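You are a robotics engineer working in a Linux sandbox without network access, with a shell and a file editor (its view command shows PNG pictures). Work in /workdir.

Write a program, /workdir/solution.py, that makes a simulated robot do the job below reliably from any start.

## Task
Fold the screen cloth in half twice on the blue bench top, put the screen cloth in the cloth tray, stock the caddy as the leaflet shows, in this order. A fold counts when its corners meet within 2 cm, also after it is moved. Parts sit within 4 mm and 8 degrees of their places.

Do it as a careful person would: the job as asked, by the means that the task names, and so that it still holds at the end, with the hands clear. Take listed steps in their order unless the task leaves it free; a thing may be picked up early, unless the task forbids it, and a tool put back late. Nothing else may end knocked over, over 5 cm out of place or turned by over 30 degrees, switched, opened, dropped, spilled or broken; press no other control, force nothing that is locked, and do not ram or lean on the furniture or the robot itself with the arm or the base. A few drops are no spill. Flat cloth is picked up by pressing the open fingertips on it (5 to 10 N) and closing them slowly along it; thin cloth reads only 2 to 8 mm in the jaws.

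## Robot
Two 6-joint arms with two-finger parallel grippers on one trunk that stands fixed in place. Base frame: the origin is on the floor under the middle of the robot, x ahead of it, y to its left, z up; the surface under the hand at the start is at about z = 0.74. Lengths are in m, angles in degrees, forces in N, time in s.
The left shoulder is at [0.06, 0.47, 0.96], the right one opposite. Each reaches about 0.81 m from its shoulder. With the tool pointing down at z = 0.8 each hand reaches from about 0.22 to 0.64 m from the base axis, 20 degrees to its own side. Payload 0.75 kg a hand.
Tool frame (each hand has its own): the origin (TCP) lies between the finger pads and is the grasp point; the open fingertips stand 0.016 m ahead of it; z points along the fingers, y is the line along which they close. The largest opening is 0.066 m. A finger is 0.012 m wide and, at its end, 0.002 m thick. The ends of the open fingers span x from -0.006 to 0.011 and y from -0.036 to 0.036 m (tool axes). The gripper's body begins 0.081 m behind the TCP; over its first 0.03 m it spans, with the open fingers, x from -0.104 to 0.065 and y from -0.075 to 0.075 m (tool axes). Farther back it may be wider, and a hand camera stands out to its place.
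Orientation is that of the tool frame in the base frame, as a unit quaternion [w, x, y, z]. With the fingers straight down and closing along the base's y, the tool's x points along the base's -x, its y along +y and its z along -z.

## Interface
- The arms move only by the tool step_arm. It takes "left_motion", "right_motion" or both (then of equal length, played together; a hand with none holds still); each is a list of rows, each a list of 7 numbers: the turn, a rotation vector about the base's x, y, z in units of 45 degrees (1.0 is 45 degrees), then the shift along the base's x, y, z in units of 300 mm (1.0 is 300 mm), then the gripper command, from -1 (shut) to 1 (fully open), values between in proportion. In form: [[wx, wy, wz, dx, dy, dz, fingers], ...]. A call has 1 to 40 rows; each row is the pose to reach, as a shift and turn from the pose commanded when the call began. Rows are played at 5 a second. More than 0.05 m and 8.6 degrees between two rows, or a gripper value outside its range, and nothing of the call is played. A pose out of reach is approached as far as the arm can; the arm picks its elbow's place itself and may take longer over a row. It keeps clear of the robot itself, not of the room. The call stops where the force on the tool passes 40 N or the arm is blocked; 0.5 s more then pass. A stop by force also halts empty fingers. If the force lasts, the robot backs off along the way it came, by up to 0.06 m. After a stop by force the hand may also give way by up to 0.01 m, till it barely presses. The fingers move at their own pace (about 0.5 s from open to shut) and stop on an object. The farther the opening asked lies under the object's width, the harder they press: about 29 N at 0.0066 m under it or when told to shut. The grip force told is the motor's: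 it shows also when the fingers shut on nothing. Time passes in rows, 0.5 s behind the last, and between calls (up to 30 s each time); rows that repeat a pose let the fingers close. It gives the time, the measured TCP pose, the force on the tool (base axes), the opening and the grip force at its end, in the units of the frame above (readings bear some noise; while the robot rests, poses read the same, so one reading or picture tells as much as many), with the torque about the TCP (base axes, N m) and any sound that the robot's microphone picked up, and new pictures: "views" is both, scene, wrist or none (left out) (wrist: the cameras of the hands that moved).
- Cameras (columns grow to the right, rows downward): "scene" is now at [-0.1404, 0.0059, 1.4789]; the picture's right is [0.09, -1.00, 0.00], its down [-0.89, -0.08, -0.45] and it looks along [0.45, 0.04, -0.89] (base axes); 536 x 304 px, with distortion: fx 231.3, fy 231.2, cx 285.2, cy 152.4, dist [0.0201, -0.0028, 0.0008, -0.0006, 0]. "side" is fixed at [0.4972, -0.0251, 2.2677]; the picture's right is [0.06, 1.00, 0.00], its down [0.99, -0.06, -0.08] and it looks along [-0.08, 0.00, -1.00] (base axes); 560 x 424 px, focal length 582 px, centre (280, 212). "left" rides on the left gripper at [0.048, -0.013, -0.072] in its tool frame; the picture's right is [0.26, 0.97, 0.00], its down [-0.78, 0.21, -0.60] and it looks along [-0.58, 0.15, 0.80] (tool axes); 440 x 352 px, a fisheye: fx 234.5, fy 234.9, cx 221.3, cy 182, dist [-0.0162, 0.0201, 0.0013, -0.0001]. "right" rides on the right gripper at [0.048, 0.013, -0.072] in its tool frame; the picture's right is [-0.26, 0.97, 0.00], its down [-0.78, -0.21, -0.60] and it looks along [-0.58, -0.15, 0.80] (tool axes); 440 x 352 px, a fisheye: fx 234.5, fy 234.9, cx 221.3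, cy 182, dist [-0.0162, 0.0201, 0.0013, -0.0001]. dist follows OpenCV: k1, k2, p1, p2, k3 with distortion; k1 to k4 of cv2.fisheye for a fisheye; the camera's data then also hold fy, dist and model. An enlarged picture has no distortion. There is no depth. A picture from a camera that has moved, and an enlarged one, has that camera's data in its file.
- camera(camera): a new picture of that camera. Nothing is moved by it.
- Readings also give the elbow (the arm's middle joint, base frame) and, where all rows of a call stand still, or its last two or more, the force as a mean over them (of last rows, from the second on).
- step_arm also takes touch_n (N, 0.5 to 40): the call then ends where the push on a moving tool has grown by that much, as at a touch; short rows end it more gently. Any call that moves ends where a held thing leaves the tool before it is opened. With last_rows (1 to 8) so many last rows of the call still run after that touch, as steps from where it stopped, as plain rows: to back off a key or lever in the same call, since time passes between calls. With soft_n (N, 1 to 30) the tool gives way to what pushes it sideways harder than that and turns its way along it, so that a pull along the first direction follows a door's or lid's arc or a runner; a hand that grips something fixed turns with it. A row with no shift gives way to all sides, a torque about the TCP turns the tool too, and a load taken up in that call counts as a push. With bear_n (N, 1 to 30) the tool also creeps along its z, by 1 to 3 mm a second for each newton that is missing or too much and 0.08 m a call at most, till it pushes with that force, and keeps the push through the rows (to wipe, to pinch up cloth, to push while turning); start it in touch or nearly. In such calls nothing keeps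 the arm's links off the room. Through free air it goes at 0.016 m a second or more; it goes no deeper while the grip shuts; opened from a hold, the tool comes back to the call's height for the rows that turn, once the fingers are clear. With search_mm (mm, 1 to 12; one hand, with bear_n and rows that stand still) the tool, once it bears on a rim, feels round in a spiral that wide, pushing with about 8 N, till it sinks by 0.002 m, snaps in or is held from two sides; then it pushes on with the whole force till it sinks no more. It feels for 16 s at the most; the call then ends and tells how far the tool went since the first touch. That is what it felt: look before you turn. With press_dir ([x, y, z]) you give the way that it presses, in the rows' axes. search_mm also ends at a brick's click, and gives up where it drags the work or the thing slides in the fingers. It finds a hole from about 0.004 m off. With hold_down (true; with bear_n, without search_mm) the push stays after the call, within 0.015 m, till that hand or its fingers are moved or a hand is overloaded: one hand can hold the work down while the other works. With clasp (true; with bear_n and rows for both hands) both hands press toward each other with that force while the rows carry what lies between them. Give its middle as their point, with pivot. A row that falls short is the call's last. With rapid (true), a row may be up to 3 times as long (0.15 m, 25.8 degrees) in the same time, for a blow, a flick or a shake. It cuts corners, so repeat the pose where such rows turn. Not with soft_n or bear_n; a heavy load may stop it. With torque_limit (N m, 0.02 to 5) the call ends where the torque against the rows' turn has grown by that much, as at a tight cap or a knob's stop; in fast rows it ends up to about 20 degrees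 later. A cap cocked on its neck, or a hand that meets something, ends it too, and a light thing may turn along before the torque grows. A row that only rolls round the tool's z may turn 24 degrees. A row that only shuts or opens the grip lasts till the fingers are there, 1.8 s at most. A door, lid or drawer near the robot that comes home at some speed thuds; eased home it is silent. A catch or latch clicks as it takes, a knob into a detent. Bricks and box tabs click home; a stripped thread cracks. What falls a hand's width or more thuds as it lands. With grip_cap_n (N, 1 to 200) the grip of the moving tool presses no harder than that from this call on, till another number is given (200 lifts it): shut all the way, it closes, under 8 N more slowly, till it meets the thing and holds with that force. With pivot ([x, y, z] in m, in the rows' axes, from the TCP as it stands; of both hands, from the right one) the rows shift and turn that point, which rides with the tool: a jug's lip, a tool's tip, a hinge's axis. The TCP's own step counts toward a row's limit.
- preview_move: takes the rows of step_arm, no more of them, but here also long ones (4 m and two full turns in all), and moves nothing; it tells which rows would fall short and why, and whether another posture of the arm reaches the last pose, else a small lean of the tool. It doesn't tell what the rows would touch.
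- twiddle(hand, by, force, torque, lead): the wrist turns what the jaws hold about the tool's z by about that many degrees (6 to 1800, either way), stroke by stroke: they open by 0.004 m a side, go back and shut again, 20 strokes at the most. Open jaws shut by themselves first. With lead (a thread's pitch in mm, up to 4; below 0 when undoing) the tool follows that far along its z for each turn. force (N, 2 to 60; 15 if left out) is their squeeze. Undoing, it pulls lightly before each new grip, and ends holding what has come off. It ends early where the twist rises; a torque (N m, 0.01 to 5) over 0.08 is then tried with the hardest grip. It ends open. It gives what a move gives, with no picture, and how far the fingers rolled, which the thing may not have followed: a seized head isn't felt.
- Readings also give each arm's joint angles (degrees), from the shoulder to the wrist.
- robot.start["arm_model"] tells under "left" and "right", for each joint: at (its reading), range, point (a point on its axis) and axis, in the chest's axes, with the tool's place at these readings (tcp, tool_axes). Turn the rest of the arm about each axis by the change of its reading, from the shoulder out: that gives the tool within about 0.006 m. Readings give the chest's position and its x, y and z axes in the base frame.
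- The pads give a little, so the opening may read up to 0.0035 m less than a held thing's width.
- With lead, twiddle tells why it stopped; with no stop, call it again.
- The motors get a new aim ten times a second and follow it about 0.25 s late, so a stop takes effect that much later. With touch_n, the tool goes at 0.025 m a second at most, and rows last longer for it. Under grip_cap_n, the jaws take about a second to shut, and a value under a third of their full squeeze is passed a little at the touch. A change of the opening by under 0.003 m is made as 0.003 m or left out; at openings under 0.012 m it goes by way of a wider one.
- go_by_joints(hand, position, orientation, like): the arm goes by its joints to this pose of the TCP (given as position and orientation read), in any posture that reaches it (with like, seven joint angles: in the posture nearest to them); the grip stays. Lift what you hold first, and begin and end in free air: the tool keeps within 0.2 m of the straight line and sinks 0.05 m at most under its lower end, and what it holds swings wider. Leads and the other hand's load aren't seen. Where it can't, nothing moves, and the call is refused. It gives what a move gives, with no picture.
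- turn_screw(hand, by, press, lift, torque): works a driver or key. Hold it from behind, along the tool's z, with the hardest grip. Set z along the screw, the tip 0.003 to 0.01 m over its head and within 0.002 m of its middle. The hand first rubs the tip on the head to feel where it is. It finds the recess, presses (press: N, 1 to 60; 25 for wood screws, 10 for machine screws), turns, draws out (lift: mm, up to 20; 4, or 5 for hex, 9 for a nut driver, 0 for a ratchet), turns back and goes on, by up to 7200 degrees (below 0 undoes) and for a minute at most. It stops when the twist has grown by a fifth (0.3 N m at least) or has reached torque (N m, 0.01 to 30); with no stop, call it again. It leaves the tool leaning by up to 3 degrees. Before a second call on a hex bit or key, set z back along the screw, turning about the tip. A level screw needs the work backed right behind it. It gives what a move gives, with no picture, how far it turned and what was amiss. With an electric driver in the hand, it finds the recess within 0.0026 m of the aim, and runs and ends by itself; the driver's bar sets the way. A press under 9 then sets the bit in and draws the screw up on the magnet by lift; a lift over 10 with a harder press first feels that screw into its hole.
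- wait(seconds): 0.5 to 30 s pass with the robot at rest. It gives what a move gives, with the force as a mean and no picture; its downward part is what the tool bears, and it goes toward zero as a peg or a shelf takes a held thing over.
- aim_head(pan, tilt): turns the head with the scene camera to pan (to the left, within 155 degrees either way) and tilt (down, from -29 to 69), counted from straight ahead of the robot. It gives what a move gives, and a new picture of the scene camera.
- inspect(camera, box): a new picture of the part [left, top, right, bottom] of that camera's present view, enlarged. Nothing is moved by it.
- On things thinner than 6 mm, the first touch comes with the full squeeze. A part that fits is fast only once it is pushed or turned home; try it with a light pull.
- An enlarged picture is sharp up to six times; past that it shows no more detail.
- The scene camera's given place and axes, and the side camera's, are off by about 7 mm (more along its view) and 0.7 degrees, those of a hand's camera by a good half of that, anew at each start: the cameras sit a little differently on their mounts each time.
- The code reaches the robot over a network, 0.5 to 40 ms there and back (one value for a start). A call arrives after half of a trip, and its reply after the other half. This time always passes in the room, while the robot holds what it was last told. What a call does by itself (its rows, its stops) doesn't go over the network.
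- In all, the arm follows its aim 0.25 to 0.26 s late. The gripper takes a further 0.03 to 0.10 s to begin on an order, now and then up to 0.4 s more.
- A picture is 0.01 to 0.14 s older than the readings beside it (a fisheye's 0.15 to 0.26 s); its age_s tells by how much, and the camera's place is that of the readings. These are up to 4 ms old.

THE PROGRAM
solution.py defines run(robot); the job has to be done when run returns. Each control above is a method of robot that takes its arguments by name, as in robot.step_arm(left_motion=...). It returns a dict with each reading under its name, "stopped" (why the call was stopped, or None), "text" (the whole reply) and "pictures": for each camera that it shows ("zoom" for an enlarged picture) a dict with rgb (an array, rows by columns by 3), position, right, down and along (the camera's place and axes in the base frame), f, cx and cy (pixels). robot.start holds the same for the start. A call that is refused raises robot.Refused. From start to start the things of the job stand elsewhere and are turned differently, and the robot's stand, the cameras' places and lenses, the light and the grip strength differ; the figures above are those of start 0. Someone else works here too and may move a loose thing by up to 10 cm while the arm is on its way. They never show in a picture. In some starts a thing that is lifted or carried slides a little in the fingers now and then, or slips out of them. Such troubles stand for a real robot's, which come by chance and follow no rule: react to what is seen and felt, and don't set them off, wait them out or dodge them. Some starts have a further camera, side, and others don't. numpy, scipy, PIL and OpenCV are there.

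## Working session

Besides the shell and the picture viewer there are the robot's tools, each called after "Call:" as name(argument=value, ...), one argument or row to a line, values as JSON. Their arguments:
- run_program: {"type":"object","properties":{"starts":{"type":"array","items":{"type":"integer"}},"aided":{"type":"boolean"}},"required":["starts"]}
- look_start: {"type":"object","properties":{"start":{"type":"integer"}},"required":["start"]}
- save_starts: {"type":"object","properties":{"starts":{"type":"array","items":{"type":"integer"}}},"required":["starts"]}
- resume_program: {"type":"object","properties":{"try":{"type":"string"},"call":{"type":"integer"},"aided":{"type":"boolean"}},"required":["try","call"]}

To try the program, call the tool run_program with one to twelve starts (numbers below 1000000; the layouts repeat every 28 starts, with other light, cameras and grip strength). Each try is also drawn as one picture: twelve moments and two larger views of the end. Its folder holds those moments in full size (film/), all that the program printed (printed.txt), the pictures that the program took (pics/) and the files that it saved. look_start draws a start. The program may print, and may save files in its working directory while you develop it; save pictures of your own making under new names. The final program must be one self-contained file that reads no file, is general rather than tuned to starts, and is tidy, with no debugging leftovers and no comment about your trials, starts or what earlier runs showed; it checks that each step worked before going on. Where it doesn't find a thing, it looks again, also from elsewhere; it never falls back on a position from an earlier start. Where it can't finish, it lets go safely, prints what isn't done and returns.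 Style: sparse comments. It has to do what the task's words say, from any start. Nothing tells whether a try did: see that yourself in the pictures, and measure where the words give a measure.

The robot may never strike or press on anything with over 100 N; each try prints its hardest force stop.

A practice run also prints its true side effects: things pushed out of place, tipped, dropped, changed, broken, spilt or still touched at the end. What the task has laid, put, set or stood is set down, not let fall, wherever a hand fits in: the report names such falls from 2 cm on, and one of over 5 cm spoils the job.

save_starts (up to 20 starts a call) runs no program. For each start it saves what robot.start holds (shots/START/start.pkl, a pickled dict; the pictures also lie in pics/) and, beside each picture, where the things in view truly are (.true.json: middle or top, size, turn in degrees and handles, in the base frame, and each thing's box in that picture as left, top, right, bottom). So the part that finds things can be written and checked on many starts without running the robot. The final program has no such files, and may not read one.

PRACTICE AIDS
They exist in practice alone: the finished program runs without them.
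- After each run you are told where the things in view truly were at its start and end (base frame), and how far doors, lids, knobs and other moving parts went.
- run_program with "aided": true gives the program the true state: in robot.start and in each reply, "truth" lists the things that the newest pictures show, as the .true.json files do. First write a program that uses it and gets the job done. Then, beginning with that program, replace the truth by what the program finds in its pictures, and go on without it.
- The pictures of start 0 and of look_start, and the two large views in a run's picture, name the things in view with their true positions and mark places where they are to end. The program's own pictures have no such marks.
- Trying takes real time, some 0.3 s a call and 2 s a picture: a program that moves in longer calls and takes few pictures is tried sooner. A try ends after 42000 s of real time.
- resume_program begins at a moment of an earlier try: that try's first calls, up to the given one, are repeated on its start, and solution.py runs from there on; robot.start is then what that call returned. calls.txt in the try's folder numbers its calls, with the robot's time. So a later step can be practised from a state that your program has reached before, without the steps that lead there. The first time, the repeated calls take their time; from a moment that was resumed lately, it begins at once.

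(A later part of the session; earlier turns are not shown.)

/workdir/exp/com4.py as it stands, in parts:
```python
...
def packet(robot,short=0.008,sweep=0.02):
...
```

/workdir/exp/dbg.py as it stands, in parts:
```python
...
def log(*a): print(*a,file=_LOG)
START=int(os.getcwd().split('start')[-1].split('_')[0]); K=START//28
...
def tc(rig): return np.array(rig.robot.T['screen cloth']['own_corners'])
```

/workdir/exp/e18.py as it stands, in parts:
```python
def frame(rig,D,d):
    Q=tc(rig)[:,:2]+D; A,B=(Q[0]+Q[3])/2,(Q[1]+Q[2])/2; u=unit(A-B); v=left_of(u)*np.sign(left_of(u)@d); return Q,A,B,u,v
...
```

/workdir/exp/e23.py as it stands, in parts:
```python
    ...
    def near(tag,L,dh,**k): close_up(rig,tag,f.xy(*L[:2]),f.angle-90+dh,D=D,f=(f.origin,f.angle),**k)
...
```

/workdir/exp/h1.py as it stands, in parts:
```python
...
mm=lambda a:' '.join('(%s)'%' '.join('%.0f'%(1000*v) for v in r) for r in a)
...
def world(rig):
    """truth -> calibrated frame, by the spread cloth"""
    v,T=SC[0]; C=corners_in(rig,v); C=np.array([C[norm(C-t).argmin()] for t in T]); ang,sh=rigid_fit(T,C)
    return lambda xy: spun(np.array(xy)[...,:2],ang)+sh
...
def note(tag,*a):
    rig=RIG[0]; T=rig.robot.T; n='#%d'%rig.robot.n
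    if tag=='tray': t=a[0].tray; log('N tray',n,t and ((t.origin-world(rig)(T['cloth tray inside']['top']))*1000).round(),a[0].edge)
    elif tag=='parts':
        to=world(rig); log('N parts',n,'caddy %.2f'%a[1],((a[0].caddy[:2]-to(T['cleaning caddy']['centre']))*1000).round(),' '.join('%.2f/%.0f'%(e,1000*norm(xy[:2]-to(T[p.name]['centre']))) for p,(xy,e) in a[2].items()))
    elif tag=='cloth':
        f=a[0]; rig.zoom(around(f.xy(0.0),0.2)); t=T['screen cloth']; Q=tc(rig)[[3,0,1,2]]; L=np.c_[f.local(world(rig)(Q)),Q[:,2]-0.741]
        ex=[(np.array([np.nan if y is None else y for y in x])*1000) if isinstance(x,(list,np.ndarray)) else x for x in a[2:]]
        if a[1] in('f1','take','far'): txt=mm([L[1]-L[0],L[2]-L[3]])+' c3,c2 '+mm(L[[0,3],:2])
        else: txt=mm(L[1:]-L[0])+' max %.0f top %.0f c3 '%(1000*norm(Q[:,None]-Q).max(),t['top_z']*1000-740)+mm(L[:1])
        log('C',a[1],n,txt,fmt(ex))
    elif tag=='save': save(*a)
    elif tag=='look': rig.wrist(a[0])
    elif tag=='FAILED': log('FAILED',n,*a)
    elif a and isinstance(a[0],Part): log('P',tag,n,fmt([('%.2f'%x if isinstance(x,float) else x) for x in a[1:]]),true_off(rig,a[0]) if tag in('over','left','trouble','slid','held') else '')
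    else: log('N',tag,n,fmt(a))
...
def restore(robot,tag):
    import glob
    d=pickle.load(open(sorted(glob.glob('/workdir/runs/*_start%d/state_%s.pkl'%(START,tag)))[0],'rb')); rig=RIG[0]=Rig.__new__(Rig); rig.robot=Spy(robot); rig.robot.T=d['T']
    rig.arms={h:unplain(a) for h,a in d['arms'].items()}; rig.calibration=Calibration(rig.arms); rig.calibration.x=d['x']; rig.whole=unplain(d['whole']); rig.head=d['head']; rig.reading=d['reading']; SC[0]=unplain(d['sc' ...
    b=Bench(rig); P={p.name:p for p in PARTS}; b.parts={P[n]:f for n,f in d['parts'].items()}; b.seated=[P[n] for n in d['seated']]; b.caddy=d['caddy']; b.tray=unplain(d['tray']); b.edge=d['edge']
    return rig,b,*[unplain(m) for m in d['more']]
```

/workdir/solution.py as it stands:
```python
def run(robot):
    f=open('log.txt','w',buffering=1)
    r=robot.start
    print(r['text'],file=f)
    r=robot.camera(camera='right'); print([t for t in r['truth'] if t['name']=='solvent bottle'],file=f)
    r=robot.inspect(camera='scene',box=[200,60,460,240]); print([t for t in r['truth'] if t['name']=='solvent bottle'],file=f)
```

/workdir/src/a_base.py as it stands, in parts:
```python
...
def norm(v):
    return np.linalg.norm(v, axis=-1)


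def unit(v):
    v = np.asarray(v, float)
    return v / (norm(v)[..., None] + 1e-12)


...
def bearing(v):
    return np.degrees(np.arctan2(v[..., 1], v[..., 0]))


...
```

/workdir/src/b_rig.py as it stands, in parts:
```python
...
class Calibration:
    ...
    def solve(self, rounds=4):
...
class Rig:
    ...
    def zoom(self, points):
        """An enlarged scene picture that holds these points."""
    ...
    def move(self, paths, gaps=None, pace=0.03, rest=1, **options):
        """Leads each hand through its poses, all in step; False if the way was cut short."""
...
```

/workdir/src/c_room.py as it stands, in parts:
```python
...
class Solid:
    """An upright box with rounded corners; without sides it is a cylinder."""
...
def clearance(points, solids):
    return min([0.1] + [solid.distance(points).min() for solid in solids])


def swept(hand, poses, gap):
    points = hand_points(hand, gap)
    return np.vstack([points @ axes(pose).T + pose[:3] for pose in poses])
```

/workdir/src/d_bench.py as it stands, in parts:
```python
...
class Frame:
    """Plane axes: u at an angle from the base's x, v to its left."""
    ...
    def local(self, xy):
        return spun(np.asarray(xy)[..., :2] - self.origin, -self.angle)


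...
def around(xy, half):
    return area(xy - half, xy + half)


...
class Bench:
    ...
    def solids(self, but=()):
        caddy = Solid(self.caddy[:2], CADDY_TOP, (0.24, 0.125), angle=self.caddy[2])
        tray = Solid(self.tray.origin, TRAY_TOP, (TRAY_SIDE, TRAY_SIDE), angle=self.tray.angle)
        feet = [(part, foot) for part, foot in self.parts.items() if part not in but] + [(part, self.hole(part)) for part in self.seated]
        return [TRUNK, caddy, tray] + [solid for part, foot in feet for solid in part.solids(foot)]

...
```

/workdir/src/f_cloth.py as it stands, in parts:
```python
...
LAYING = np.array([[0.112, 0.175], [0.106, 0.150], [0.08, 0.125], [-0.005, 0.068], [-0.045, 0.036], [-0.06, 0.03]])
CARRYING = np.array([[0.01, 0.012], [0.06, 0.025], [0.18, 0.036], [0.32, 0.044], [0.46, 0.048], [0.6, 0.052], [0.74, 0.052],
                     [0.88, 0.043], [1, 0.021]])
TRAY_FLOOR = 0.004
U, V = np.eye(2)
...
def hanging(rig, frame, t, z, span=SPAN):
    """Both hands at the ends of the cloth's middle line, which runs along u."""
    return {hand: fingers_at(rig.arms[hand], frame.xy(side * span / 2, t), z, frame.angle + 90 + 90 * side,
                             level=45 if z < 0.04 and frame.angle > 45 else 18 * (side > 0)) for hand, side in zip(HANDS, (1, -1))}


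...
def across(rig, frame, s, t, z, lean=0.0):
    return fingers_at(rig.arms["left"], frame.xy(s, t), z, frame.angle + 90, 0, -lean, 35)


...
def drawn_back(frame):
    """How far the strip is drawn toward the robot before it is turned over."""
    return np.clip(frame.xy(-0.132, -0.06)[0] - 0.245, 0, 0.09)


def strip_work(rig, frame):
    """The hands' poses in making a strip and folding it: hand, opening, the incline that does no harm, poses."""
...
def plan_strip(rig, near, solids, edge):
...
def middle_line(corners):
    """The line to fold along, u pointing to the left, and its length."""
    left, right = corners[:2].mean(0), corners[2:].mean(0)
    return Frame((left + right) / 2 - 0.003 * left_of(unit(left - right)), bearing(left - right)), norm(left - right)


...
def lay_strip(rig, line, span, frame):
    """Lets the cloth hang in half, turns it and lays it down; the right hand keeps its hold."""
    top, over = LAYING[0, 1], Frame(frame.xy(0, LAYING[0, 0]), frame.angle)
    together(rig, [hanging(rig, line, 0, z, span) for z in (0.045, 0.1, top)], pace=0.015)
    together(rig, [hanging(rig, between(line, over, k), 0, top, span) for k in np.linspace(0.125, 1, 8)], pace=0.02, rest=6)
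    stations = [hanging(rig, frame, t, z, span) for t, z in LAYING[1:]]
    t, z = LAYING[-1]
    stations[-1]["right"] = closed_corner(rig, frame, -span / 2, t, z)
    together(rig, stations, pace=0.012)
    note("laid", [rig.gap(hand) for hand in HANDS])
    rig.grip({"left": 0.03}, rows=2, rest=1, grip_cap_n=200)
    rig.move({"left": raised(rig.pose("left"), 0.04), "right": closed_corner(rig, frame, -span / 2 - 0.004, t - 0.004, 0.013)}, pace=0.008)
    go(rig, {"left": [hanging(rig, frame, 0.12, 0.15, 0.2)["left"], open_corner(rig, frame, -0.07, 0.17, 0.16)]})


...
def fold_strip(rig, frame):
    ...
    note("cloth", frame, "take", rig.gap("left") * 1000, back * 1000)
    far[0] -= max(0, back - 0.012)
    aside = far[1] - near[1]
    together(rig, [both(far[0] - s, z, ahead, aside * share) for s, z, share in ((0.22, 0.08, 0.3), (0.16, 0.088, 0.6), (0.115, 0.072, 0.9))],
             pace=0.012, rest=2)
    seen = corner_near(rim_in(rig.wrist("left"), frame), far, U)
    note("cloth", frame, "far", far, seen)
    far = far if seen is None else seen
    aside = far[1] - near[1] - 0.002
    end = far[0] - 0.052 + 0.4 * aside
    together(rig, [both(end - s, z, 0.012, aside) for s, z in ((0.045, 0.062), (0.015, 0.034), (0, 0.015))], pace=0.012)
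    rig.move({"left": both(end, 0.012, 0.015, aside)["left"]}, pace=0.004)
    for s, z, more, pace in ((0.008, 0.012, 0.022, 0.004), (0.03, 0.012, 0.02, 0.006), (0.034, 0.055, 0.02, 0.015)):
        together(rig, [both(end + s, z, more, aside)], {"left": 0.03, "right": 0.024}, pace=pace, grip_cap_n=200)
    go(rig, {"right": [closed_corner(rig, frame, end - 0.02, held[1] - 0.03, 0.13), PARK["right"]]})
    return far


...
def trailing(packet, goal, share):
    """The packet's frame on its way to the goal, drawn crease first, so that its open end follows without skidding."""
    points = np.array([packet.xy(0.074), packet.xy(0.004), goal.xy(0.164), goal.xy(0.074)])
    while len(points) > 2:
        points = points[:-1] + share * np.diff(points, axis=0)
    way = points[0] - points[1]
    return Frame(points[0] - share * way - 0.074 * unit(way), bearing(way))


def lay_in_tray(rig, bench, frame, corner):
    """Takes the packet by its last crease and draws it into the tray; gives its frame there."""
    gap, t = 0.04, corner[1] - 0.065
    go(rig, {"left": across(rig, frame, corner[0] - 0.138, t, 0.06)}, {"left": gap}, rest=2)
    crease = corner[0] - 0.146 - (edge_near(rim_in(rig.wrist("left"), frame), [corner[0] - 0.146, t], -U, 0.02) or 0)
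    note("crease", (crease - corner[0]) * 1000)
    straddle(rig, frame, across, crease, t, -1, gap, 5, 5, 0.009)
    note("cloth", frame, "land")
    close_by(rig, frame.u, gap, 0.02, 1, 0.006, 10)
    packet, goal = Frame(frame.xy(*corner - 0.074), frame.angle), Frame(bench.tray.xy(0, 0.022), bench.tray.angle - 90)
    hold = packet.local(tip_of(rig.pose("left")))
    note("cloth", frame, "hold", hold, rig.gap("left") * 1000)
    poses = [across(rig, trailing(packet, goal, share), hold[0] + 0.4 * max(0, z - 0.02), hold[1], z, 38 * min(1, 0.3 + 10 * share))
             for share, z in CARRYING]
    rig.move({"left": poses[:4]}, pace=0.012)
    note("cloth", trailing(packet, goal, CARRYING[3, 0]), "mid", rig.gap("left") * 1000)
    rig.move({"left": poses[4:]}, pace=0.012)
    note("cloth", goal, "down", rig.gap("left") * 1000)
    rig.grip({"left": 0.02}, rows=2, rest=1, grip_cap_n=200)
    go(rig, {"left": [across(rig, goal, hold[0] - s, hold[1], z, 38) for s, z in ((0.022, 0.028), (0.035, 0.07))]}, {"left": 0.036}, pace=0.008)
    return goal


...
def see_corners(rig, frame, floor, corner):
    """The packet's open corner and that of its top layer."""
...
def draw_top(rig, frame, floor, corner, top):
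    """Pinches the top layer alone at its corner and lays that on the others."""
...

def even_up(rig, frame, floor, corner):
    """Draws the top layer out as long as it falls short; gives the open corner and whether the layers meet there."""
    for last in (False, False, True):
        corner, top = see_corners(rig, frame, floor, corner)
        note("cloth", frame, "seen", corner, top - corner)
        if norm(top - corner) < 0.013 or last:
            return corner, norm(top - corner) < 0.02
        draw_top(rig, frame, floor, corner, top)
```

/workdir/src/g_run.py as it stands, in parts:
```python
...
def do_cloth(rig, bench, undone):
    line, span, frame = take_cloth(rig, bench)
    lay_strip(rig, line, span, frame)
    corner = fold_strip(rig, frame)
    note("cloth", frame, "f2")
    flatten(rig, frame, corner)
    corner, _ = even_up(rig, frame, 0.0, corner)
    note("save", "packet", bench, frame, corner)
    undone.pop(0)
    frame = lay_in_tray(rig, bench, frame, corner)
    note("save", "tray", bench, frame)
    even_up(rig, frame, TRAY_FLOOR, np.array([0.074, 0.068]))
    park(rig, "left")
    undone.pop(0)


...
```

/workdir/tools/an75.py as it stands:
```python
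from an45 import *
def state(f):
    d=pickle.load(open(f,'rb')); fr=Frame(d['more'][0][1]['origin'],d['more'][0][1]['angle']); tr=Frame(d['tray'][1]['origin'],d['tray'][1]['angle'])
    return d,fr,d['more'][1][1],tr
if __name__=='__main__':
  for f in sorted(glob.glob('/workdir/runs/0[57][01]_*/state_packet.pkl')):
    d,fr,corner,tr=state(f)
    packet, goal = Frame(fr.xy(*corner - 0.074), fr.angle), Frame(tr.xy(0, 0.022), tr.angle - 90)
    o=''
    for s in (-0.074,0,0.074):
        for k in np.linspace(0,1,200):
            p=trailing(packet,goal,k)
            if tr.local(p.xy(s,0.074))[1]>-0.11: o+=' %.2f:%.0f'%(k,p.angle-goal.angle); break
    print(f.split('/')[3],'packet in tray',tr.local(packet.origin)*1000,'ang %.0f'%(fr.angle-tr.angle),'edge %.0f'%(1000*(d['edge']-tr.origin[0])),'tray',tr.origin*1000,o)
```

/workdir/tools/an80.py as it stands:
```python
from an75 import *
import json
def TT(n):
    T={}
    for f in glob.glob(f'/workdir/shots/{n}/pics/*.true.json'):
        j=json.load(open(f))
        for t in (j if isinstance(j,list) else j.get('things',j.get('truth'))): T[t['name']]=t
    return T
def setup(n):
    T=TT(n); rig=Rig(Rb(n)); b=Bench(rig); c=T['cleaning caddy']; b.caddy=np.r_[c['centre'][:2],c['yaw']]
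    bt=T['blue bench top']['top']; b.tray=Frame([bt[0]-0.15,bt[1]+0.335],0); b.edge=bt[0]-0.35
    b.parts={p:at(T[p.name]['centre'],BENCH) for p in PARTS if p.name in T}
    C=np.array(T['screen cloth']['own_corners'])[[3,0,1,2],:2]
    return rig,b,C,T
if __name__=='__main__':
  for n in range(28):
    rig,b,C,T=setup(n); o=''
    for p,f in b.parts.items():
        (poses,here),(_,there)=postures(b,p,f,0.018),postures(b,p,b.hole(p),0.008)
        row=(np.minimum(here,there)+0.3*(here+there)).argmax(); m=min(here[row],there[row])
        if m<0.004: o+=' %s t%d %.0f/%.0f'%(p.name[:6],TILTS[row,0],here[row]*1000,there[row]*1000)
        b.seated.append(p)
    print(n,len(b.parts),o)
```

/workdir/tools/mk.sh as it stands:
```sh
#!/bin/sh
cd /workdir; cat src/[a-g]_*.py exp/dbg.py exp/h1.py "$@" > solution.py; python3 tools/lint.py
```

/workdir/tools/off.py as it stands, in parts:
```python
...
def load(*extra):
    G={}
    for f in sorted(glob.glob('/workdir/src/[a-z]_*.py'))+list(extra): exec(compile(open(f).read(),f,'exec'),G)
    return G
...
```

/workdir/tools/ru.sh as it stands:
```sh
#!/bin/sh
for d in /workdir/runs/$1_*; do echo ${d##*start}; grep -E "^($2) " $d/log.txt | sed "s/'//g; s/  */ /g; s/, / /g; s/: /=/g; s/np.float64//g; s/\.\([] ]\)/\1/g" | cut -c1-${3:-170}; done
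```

```bash
cd /workdir/tools; cat > an81.py <<'E'
from an80 import *
def cross_angles(packet,goal,tr,fn):
    o=[]
    for s in (-0.074,0,0.074):
        for k in np.linspace(0,1,200):
            p=fn(packet,goal,k)
            if tr.local(p.xy(s,0.074))[1]>-0.11: o.append(p.angle-goal.angle); break
    return np.array(o)
if __name__=='__main__':
  R={}
  for n in range(28):
    rig,b,C,T=setup(n); b.edge=max(b.edge,0.236); line,length=middle_line(C)
    pinch = swept("right", [hanging(rig, line, 0, z, length - 0.036)["right"] for z in (0, 0.03, 0.06)], 0.04)
    blocking = [part for part, foot in b.parts.items() if clearance(pinch, part.solids(foot)) < 0.009]
    L=T.get('leaflet'); bd=[Solid(L['centre'],BENCH+0.03,L['size'][:2],angle=L['yaw'])] if L else []
    t0=time.time(); frame,merit=plan_strip(rig,line.origin,b.solids(blocking)+bd,b.edge); two=merit<0.004
    if two: frame,merit=plan_strip(rig,line.origin,b.solids(PARTS)+bd,b.edge)
    back=drawn_back(frame); packet=Frame(frame.xy(0.15-max(0,back-0.012)-0.074,0.07-0.074),frame.angle); goal=Frame(b.tray.xy(0,0.022),-90)
    R[n]=(packet.origin,packet.angle,b.tray.origin)
    print(n,frame.origin*1000,'%.0f m%.0f'%(frame.angle,merit*1000),len(blocking),int(two),'back %.0f'%(back*1000),'pk',b.tray.local(packet.origin)*1000,cross_angles(packet,goal,b.tray,trailing).round(),'incl',[round(max(map(incline,w[3]))) for w in strip_work(rig,frame)],'%.0fs'%(time.time()-t0))
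  pickle.dump(R,open('/tmp/pk.pkl','wb'))
E
python3 an81.py | sed 's/\. / /g; s/  */ /g'
```

```text
0 [418 106.3] 4 m19 0 0 back 46 pk [ 25.4 -254.6] [62 32 10.] incl [21, 39, 33, 22, 0] 4s
1 [418 105.5] 4 m19 0 0 back 46 pk [ 25.4 -255.4] [62 32 9.] incl [21, 39, 33, 22, 0] 4s
2 [407 82.4] -3 m19 0 0 back 27 pk [ 32.8 -235 ] [68 46 14.] incl [24, 38, 26, 22, 0] 4s
3 [407 89.3] -3 m19 0 0 back 27 pk [ 32.8 -228.1] [71 52 15.] incl [23, 39, 27, 22, 0] 4s
4 [437 150.5] 23 m14 1 0 back 90 pk [ 51.7 -314 ] [43 22 12.] incl [16, 37, 48, 22, 0] 3s
5 [441 94.3] 0 m16 1 0 back 64 pk [ -20 -219.7] [75 57 -2.] incl [28, 42, 30, 22, 0] 3s
6 [441 149.3] 19 m16 1 0 back 90 pk [ 5.4 -265.1] [64 21 4.] incl [19, 40, 46, 22, 0] 3s
7 [407 81.6] -3 m19 0 0 back 27 pk [ 82.8 -235.8] [68 54 32.] incl [24, 38, 26, 22, 0] 4s
8 [430 117.4] 12 m19 1 0 back 69 pk [ 14.7 -292.4] [46 15 5.] incl [21, 38, 39, 22, 0] 3s
9 [430 118.4] 12 m19 0 0 back 69 pk [ 14.7 -241.5] [72 47 7.] incl [21, 38, 39, 22, 0] 4s
10 [437 126.5] 13 m19 0 0 back 77 pk [ 13.1 -284.9] [50 16 5.] incl [21, 39, 40, 22, 0] 4s
11 [419 131.5] 8 m5 0 0 back 51 pk [ 71.1 -377.6] [25 18 12.] incl [18, 44, 41, 22, 0] 4s
12 [407 118.4] 0 m14 0 0 back 30 pk [ 80 -345.6] [31 23 15.] incl [18, 45, 33, 22, 0] 4s
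13 [407 102.7] -4 m17 0 0 back 26 pk [ 83.7 -366.1] [27 21 14.] incl [20, 45, 28, 22, 0] 4s
14 [426 112.6] 9 m19 1 0 back 60 pk [ 69 -347.] [30 21 13.] incl [21, 38, 36, 22, 0] 3s
15 [407 87.9] -3 m19 0 0 back 27 pk [ 32.8 -279.5] [47 23 10.] incl [23, 39, 27, 22, 0] 4s
16 [407 89.5] -3 m19 0 0 back 27 pk [ 32.8 -327.9] [26 14 7.] incl [23, 39, 27, 22, 0] 4s
17 [407 90.2] -3 m19 0 0 back 27 pk [ 82.8 -277.2] [52 37 22.] incl [23, 39, 27, 22, 0] 4s
18 [422 110.6] 6 m19 1 0 back 52 pk [ 23.5 -299.7] [40 16 7.] incl [21, 39, 35, 22, 0] 4s
19 [441 124.6] 18 m19 0 0 back 89 pk [ 6 -289.7] [50 13 3.] incl [21, 35, 40, 22, 0] 4s
20 [418 106.4] 4 m19 0 0 back 46 pk [ 75.4 -254.5] [64 46 25.] incl [21, 39, 33, 22, 0] 4s
21 [434 126.6] 17 m10 1 0 back 80 pk [ 58.2 -384.9] [22 15 10.] incl [20, 36, 40, 22, 0] 4s
22 [407 90.3] -3 m19 1 0 back 27 pk [ 32.8 -227.1] [71 52 15.] incl [23, 39, 27, 22, 0] 3s
23 [437 119.4] 21 m19 1 0 back 90 pk [ 1.6 -295 ] [48 10 2.] incl [21, 32, 40, 22, 0] 4s
24 [407 89.4] -3 m19 0 0 back 27 pk [ 32.8 -328 ] [26 14 7.] incl [23, 39, 27, 22, 0] 4s
25 [430 117.3] 11 m19 0 0 back 66 pk [ 67.1 -242.7] [72 55 26.] incl [21, 38, 37, 22, 0] 4s
26 [452 120.5] 9 m17 0 0 back 86 pk [ -30.4 -243.2] [69 9 -4.] incl [25, 42, 38, 22, 0] 3s
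27 [437 123.6] 15 m19 0 0 back 80 pk [ 60.7 -238.2] [75 60 25.] incl [21, 37, 39, 22, 0] 4s
```

```bash
cd /workdir/tools; cat > an82.py <<'E'
from an81 import *
R=pickle.load(open('/tmp/pk.pkl','rb'))
def mk(ka,kb,amin=0.07):
  def tr(packet,goal,share):
    ahead,aside=goal.local(packet.xy(0.074))-[0.074,0]
    points = np.array([packet.xy(0.074), packet.xy(0.074-max(amin,ka*aside)), goal.xy(0.074+max(0.09,min(kb*ahead,0.18))), goal.xy(0.074)])
    while len(points) > 2:
        points = points[:-1] + share * np.diff(points, axis=0)
    way = points[0] - points[1]
    return Frame(points[0] - share * way - 0.074 * unit(way), bearing(way))
  return tr
rows=[]
for ka,kb in ((0,0),(0.7,0.8),(0.9,0.9),(0.9,1.1)):
    fn=mk(ka,kb); o=''; ims=[]
    for n in (7,27,5,2,26,12):
        po,pa,to=R[n]; packet=Frame(po,pa); t=Frame(to,0); goal=Frame(t.xy(0,0.022),-90)
        H=np.array([t.local(fn(packet,goal,k).xy(-0.06,0.005)) for k in np.linspace(0,1,50)])
        o+=' %s x%.0f'%(cross_angles(packet,goal,t,fn).round(),H[:,0].min()*1000)
        im=np.full((260,280,3),255,np.uint8); px=lambda p:np.c_[80-p[:,1]*500,130-p[:,0]*500].astype(np.int32)
        sq=np.array([[1,1],[1,-1],[-1,-1],[-1,1]])
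        cv2.polylines(im,[px(sq*0.11)],True,(0,0,0),2)
        for k in (0,.1,.2,.3,.45,.6,.8,1): cv2.polylines(im,[px(t.local(fn(packet,goal,k).xy(*(sq*0.074).T)))],True,(0,int(200*k),255-int(255*k)),1)
        cv2.polylines(im,[px(H)],False,(255,0,0),2); ims.append(im)
    print(ka,kb,o); rows.append(np.hstack(ims))
cv2.imwrite('/tmp/m.png',np.vstack([rows[0],rows[2]]))
E
python3 an82.py | sed 's/\. / /g; s/  */ /g'
```

```text
0 0 [68 54 32.] x-36 [75 60 25.] x-36 [75 57 -2.] x-93 [68 46 14.] x-42 [69 9 -4.] x-106 [31 23 15.] x-18
0.7 0.8 [71 55 9.] x-55 [74 57 9.] x-59 [76 56 -1.] x-101 [69 45 5.] x-62 [69 -1 -2.] x-114 [29 12 4.] x-24
0.9 0.9 [71 51 3.] x-72 [73 49 3.] x-75 [76 55 -1.] x-106 [70 40 2.] x-79 [68 -2 -2.] x-118 [26 8 2.] x-39
0.9 1.1 [71 48 2.] x-75 [71 37 2.] x-83 [75 46 -1.] x-114 [70 33 2.] x-82 [68 -3 -2.] x-122 [26 8 2.] x-39
```

View /tmp/m.png

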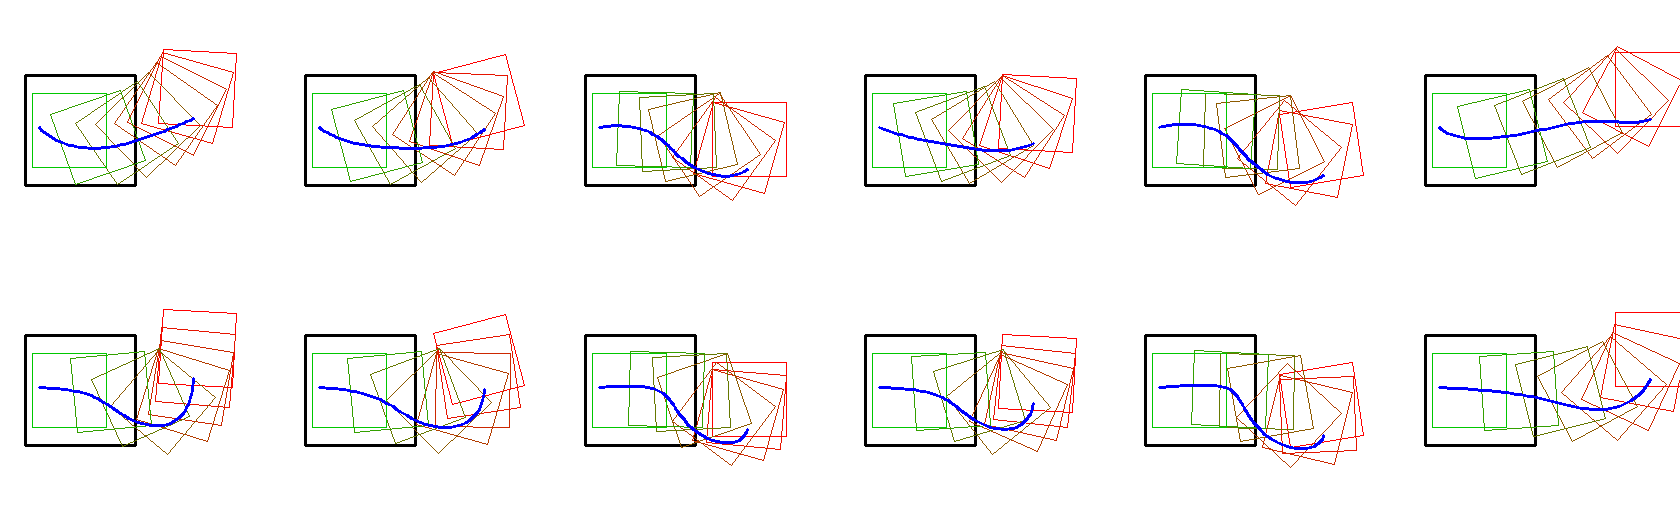

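```bash
cd /workdir && python3 - <<'E'
s=open('src/f_cloth.py').read()
i=s.index('CARRYING = '); j=s.index('TRAY_FLOOR =')
s=s[:i]+s[j:]
s=s.replace('''    points = np.array([packet.xy(0.074), packet.xy(0.004), goal.xy(0.164), goal.xy(0.074)])
''','''    ahead, aside = goal.local(packet.xy(0.074)) - [0.074, 0]
    points = np.array([packet.xy(0.074), packet.xy(0.074 - max(0.06, 0.85 * aside)), goal.xy(0.074 + min(ahead, 0.18)), goal.xy(0.074)])
''')
i=s.index('    poses = [across(rig, trailing('); j=s.index('    note("cloth", goal, "down"')
s=s[:i]+'''    frames = [trailing(packet, goal, share) for share in np.linspace(0, 1, 21)]
    gone = np.cumsum(norm(np.diff([f.xy(*hold) for f in frames], axis=0)))
    heights = np.minimum(np.interp(gone, [0, 0.015, 0.04, 0.1, 0.2], [0.008, 0.025, 0.037, 0.046, 0.052]),
                         np.interp(gone[-1] - gone, [0, 0.04, 0.08], [0.021, 0.043, 0.052]))
    poses = [across(rig, f, hold[0] + 0.4 * max(0, z - 0.02), hold[1], z, min(38, 12 + 1200 * way)) for f, way, z in zip(frames[1:], gone, heights)]
    rig.move({"left": poses[:9]}, pace=0.012)
    note("cloth", frames[9], "mid", rig.gap("left") * 1000)
    rig.move({"left": poses[9:]}, pace=0.012)
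'''+s[j:]
s=s.replace('''pace=0.02, rest=6)
''','''pace=0.02, rest=6)
    note("hang", over)
''')
s=s.replace("end = far[0] - 0.052 + 0.4 * aside","end = far[0] - 0.0505 + 0.4 * aside").replace("aside = far[1] - near[1] - 0.002","aside = far[1] - near[1] - 0.003")
i=s.index('def even_up')
s=s[:i]+'''def even_up(rig, frame, floor, corner, overhang=None):
    """Draws the top layer out as long as it falls short; gives the open corner, its overhang, and whether the layers meet.

    The third layer may overhang the lower two and hide them; where that is not given, corner tells where they end.
    """
    for last in (False, False, True):
        rim, top = see_corners(rig, frame, floor, corner)
        if overhang is None:
            overhang = np.clip(rim[0] - corner[0], 0, 0.012)
        corner = rim - 0.7 * overhang * U
        note("cloth", frame, "seen", rim, top - rim, overhang * 1000)
        short = norm((top - corner).clip(max=[0, 1]))
        if short < 0.0105 or last:
            return rim, overhang, short < 0.016
        draw_top(rig, frame, floor, corner, top)
'''
open('src/f_cloth.py','w').write(s)
s=open('src/g_run.py').read()
s=s.replace("corner, _ = even_up","corner, overhang, _ = even_up").replace('bench, frame, corner)\n    undone','bench, frame, corner, overhang)\n    undone').replace("np.array([0.074, 0.068]))","np.array([0.074, 0.068]), 0.6 * overhang)")
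open('src/g_run.py','w').write(s)
s=open('exp/h1.py').read()
s=s.replace('''    elif tag=='save':''','''    elif tag=='hang':
        f=a[0]; rig.zoom(around(f.xy(0.0),0.2)); Q=tc(rig)[[3,0,1,2]]; log('N hang',n,mm(np.c_[f.local(world(rig)(Q)),Q[:,2]-0.741]))
    elif tag=='save':''')
s=s.replace("rig.calibration.x=d['x'];","rig.calibration.x=d['x']; rig.calibration.solve(0);")
s=s.replace("'/workdir/runs/*_start%d/state_%s.pkl'%(START,tag)))[0]","'/workdir/runs/%s_start%d/state_%s.pkl'%(globals().get('FROM','*'),START,tag)))[0]")
open('exp/h1.py','w').write(s)
E
cat > exp/e47.py <<'E'
def run(robot):
    rig,bench,frame,corner=restore(robot,'packet')[:4]
    frame=lay_in_tray(rig,bench,frame,corner)
    even_up(rig, frame, TRAY_FLOOR, np.array([0.074, 0.068]), 0.002)
E
tools/mk.sh exp/e47.py; grep -h "SAVE packet" runs/070*/log.txt | tr '\n' ' '
```

```text
SAVE packet 132 SAVE packet 89 SAVE packet 91 SAVE packet 103 SAVE packet 106 SAVE packet 109 SAVE packet 87 SAVE packet 116 
```

Call:
resume_program(
  try="070_start91",
  call=87,
  aided=true,
)

```text
start 91: the program ran to its end; ended at 179 s after 19 calls; force stops 0; side effects: none; picture: runs/073_start91/film.png
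truly, at the start (base frame, m): screen cloth middle [0.418, 0.014, 0.741], its own corners [[0.25, 0.142, 0.741], [0.289, -0.153, 0.741], [0.584, -0.109, 0.742], [0.545, 0.177, 0.741]], 100% lying open; blue bench top top [0.535, -0.025, 0.74], turned -90.0 degrees; cloth tray inside top [0.385, 0.31, 0.744], turned -90.0 degrees; cleaning caddy middle [0.491, -0.402, 0.754], turned -100.0 degrees; solvent bottle middle [0.251, -0.336, 0.793], turned -157.0 degrees; screen spray middle [0.341, -0.402, 0.794], turned 72.0 degrees; finger cot tube middle [0.331, -0.223, 0.775], turned -139.0 degrees; air blower middle [0.351, -0.326, 0.794], turned -103.0 degrees; swab tube middle [0.206, -0.4, 0.783], turned 161.0 degrees; lens brush middle [0.498, -0.223, 0.78], turned -71.0 degrees; inspection torch middle [0.243, -0.488, 0.782], turned -122.0 degrees; sticker tub middle [0.27, -0.187, 0.769], turned 3.0 degrees; cloth tray middle [0.385, 0.31, 0.752], turned -90.0 degrees
truly, at the end (base frame, m): screen cloth middle [0.38, 0.329, 0.748], its own corners [[0.448, 0.256, 0.746], [0.449, 0.257, 0.753], [0.447, 0.261, 0.76], [0.444, 0.259, 0.745]], 25% lying open; blue bench top top [0.535, -0.025, 0.74], turned -90.0 degrees; cloth tray inside top [0.385, 0.31, 0.744], turned -90.0 degrees; cleaning caddy middle [0.491, -0.402, 0.754], turned -100.0 degrees; solvent bottle middle [0.251, -0.336, 0.793], turned -157.0 degrees; screen spray middle [0.341, -0.402, 0.794], turned 72.0 degrees; finger cot tube middle [0.331, -0.223, 0.775], turned -139.0 degrees; air blower middle [0.351, -0.326, 0.794], turned -103.0 degrees; swab tube middle [0.206, -0.4, 0.783], turned 161.0 degrees; lens brush middle [0.498, -0.223, 0.78], turned -71.0 degrees; inspection torch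 middle [0.243, -0.488, 0.782], turned -122.0 degrees; sticker tub middle [0.27, -0.187, 0.769], turned 3.0 degrees; cloth tray middle [0.385, 0.31, 0.752], turned -90.0 degrees; pack of surface wipes middle [0.805, 0.175, 0.766], turned -93.0 degrees; box of nitrile gloves middle [0.795, 0.445, 0.773], turned -88.0 degrees
```

```bash
cd /workdir && tools/ru.sh 073 'C|N|FAILED|STOP|SHORT' 150
```

```text
91
N crease #2 -142.2
N land #7 [-10.2 -4.3] -10.7 1.3 -5.3
C land #7 (2 7 1) (8 9 9) (7 3 15) max 17 top 22 c3 (128 62 0) 
C hold #9 (3 5 1) (10 7 9) (6 2 15) max 16 top 34 c3 (133 60 0) [-37.7 3.7] 11.8
C mid #11 (3 5 1) (2 4 9) (-4 2 16) max 17 top 70 c3 (72 61 0) 4.2
C down #13 (3 4 1) (2 5 8) (-2 2 15) max 15 top 49 c3 (72 60 4) 4.0
C seen #18 (3 4 1) (2 5 8) (-2 3 15) max 15 top 28 c3 (72 60 4) [75.5 63.5] [-5 -0.5] 2.0
```

```bash
cd /workdir && tools/mk.sh
```

```text
(no output)
```

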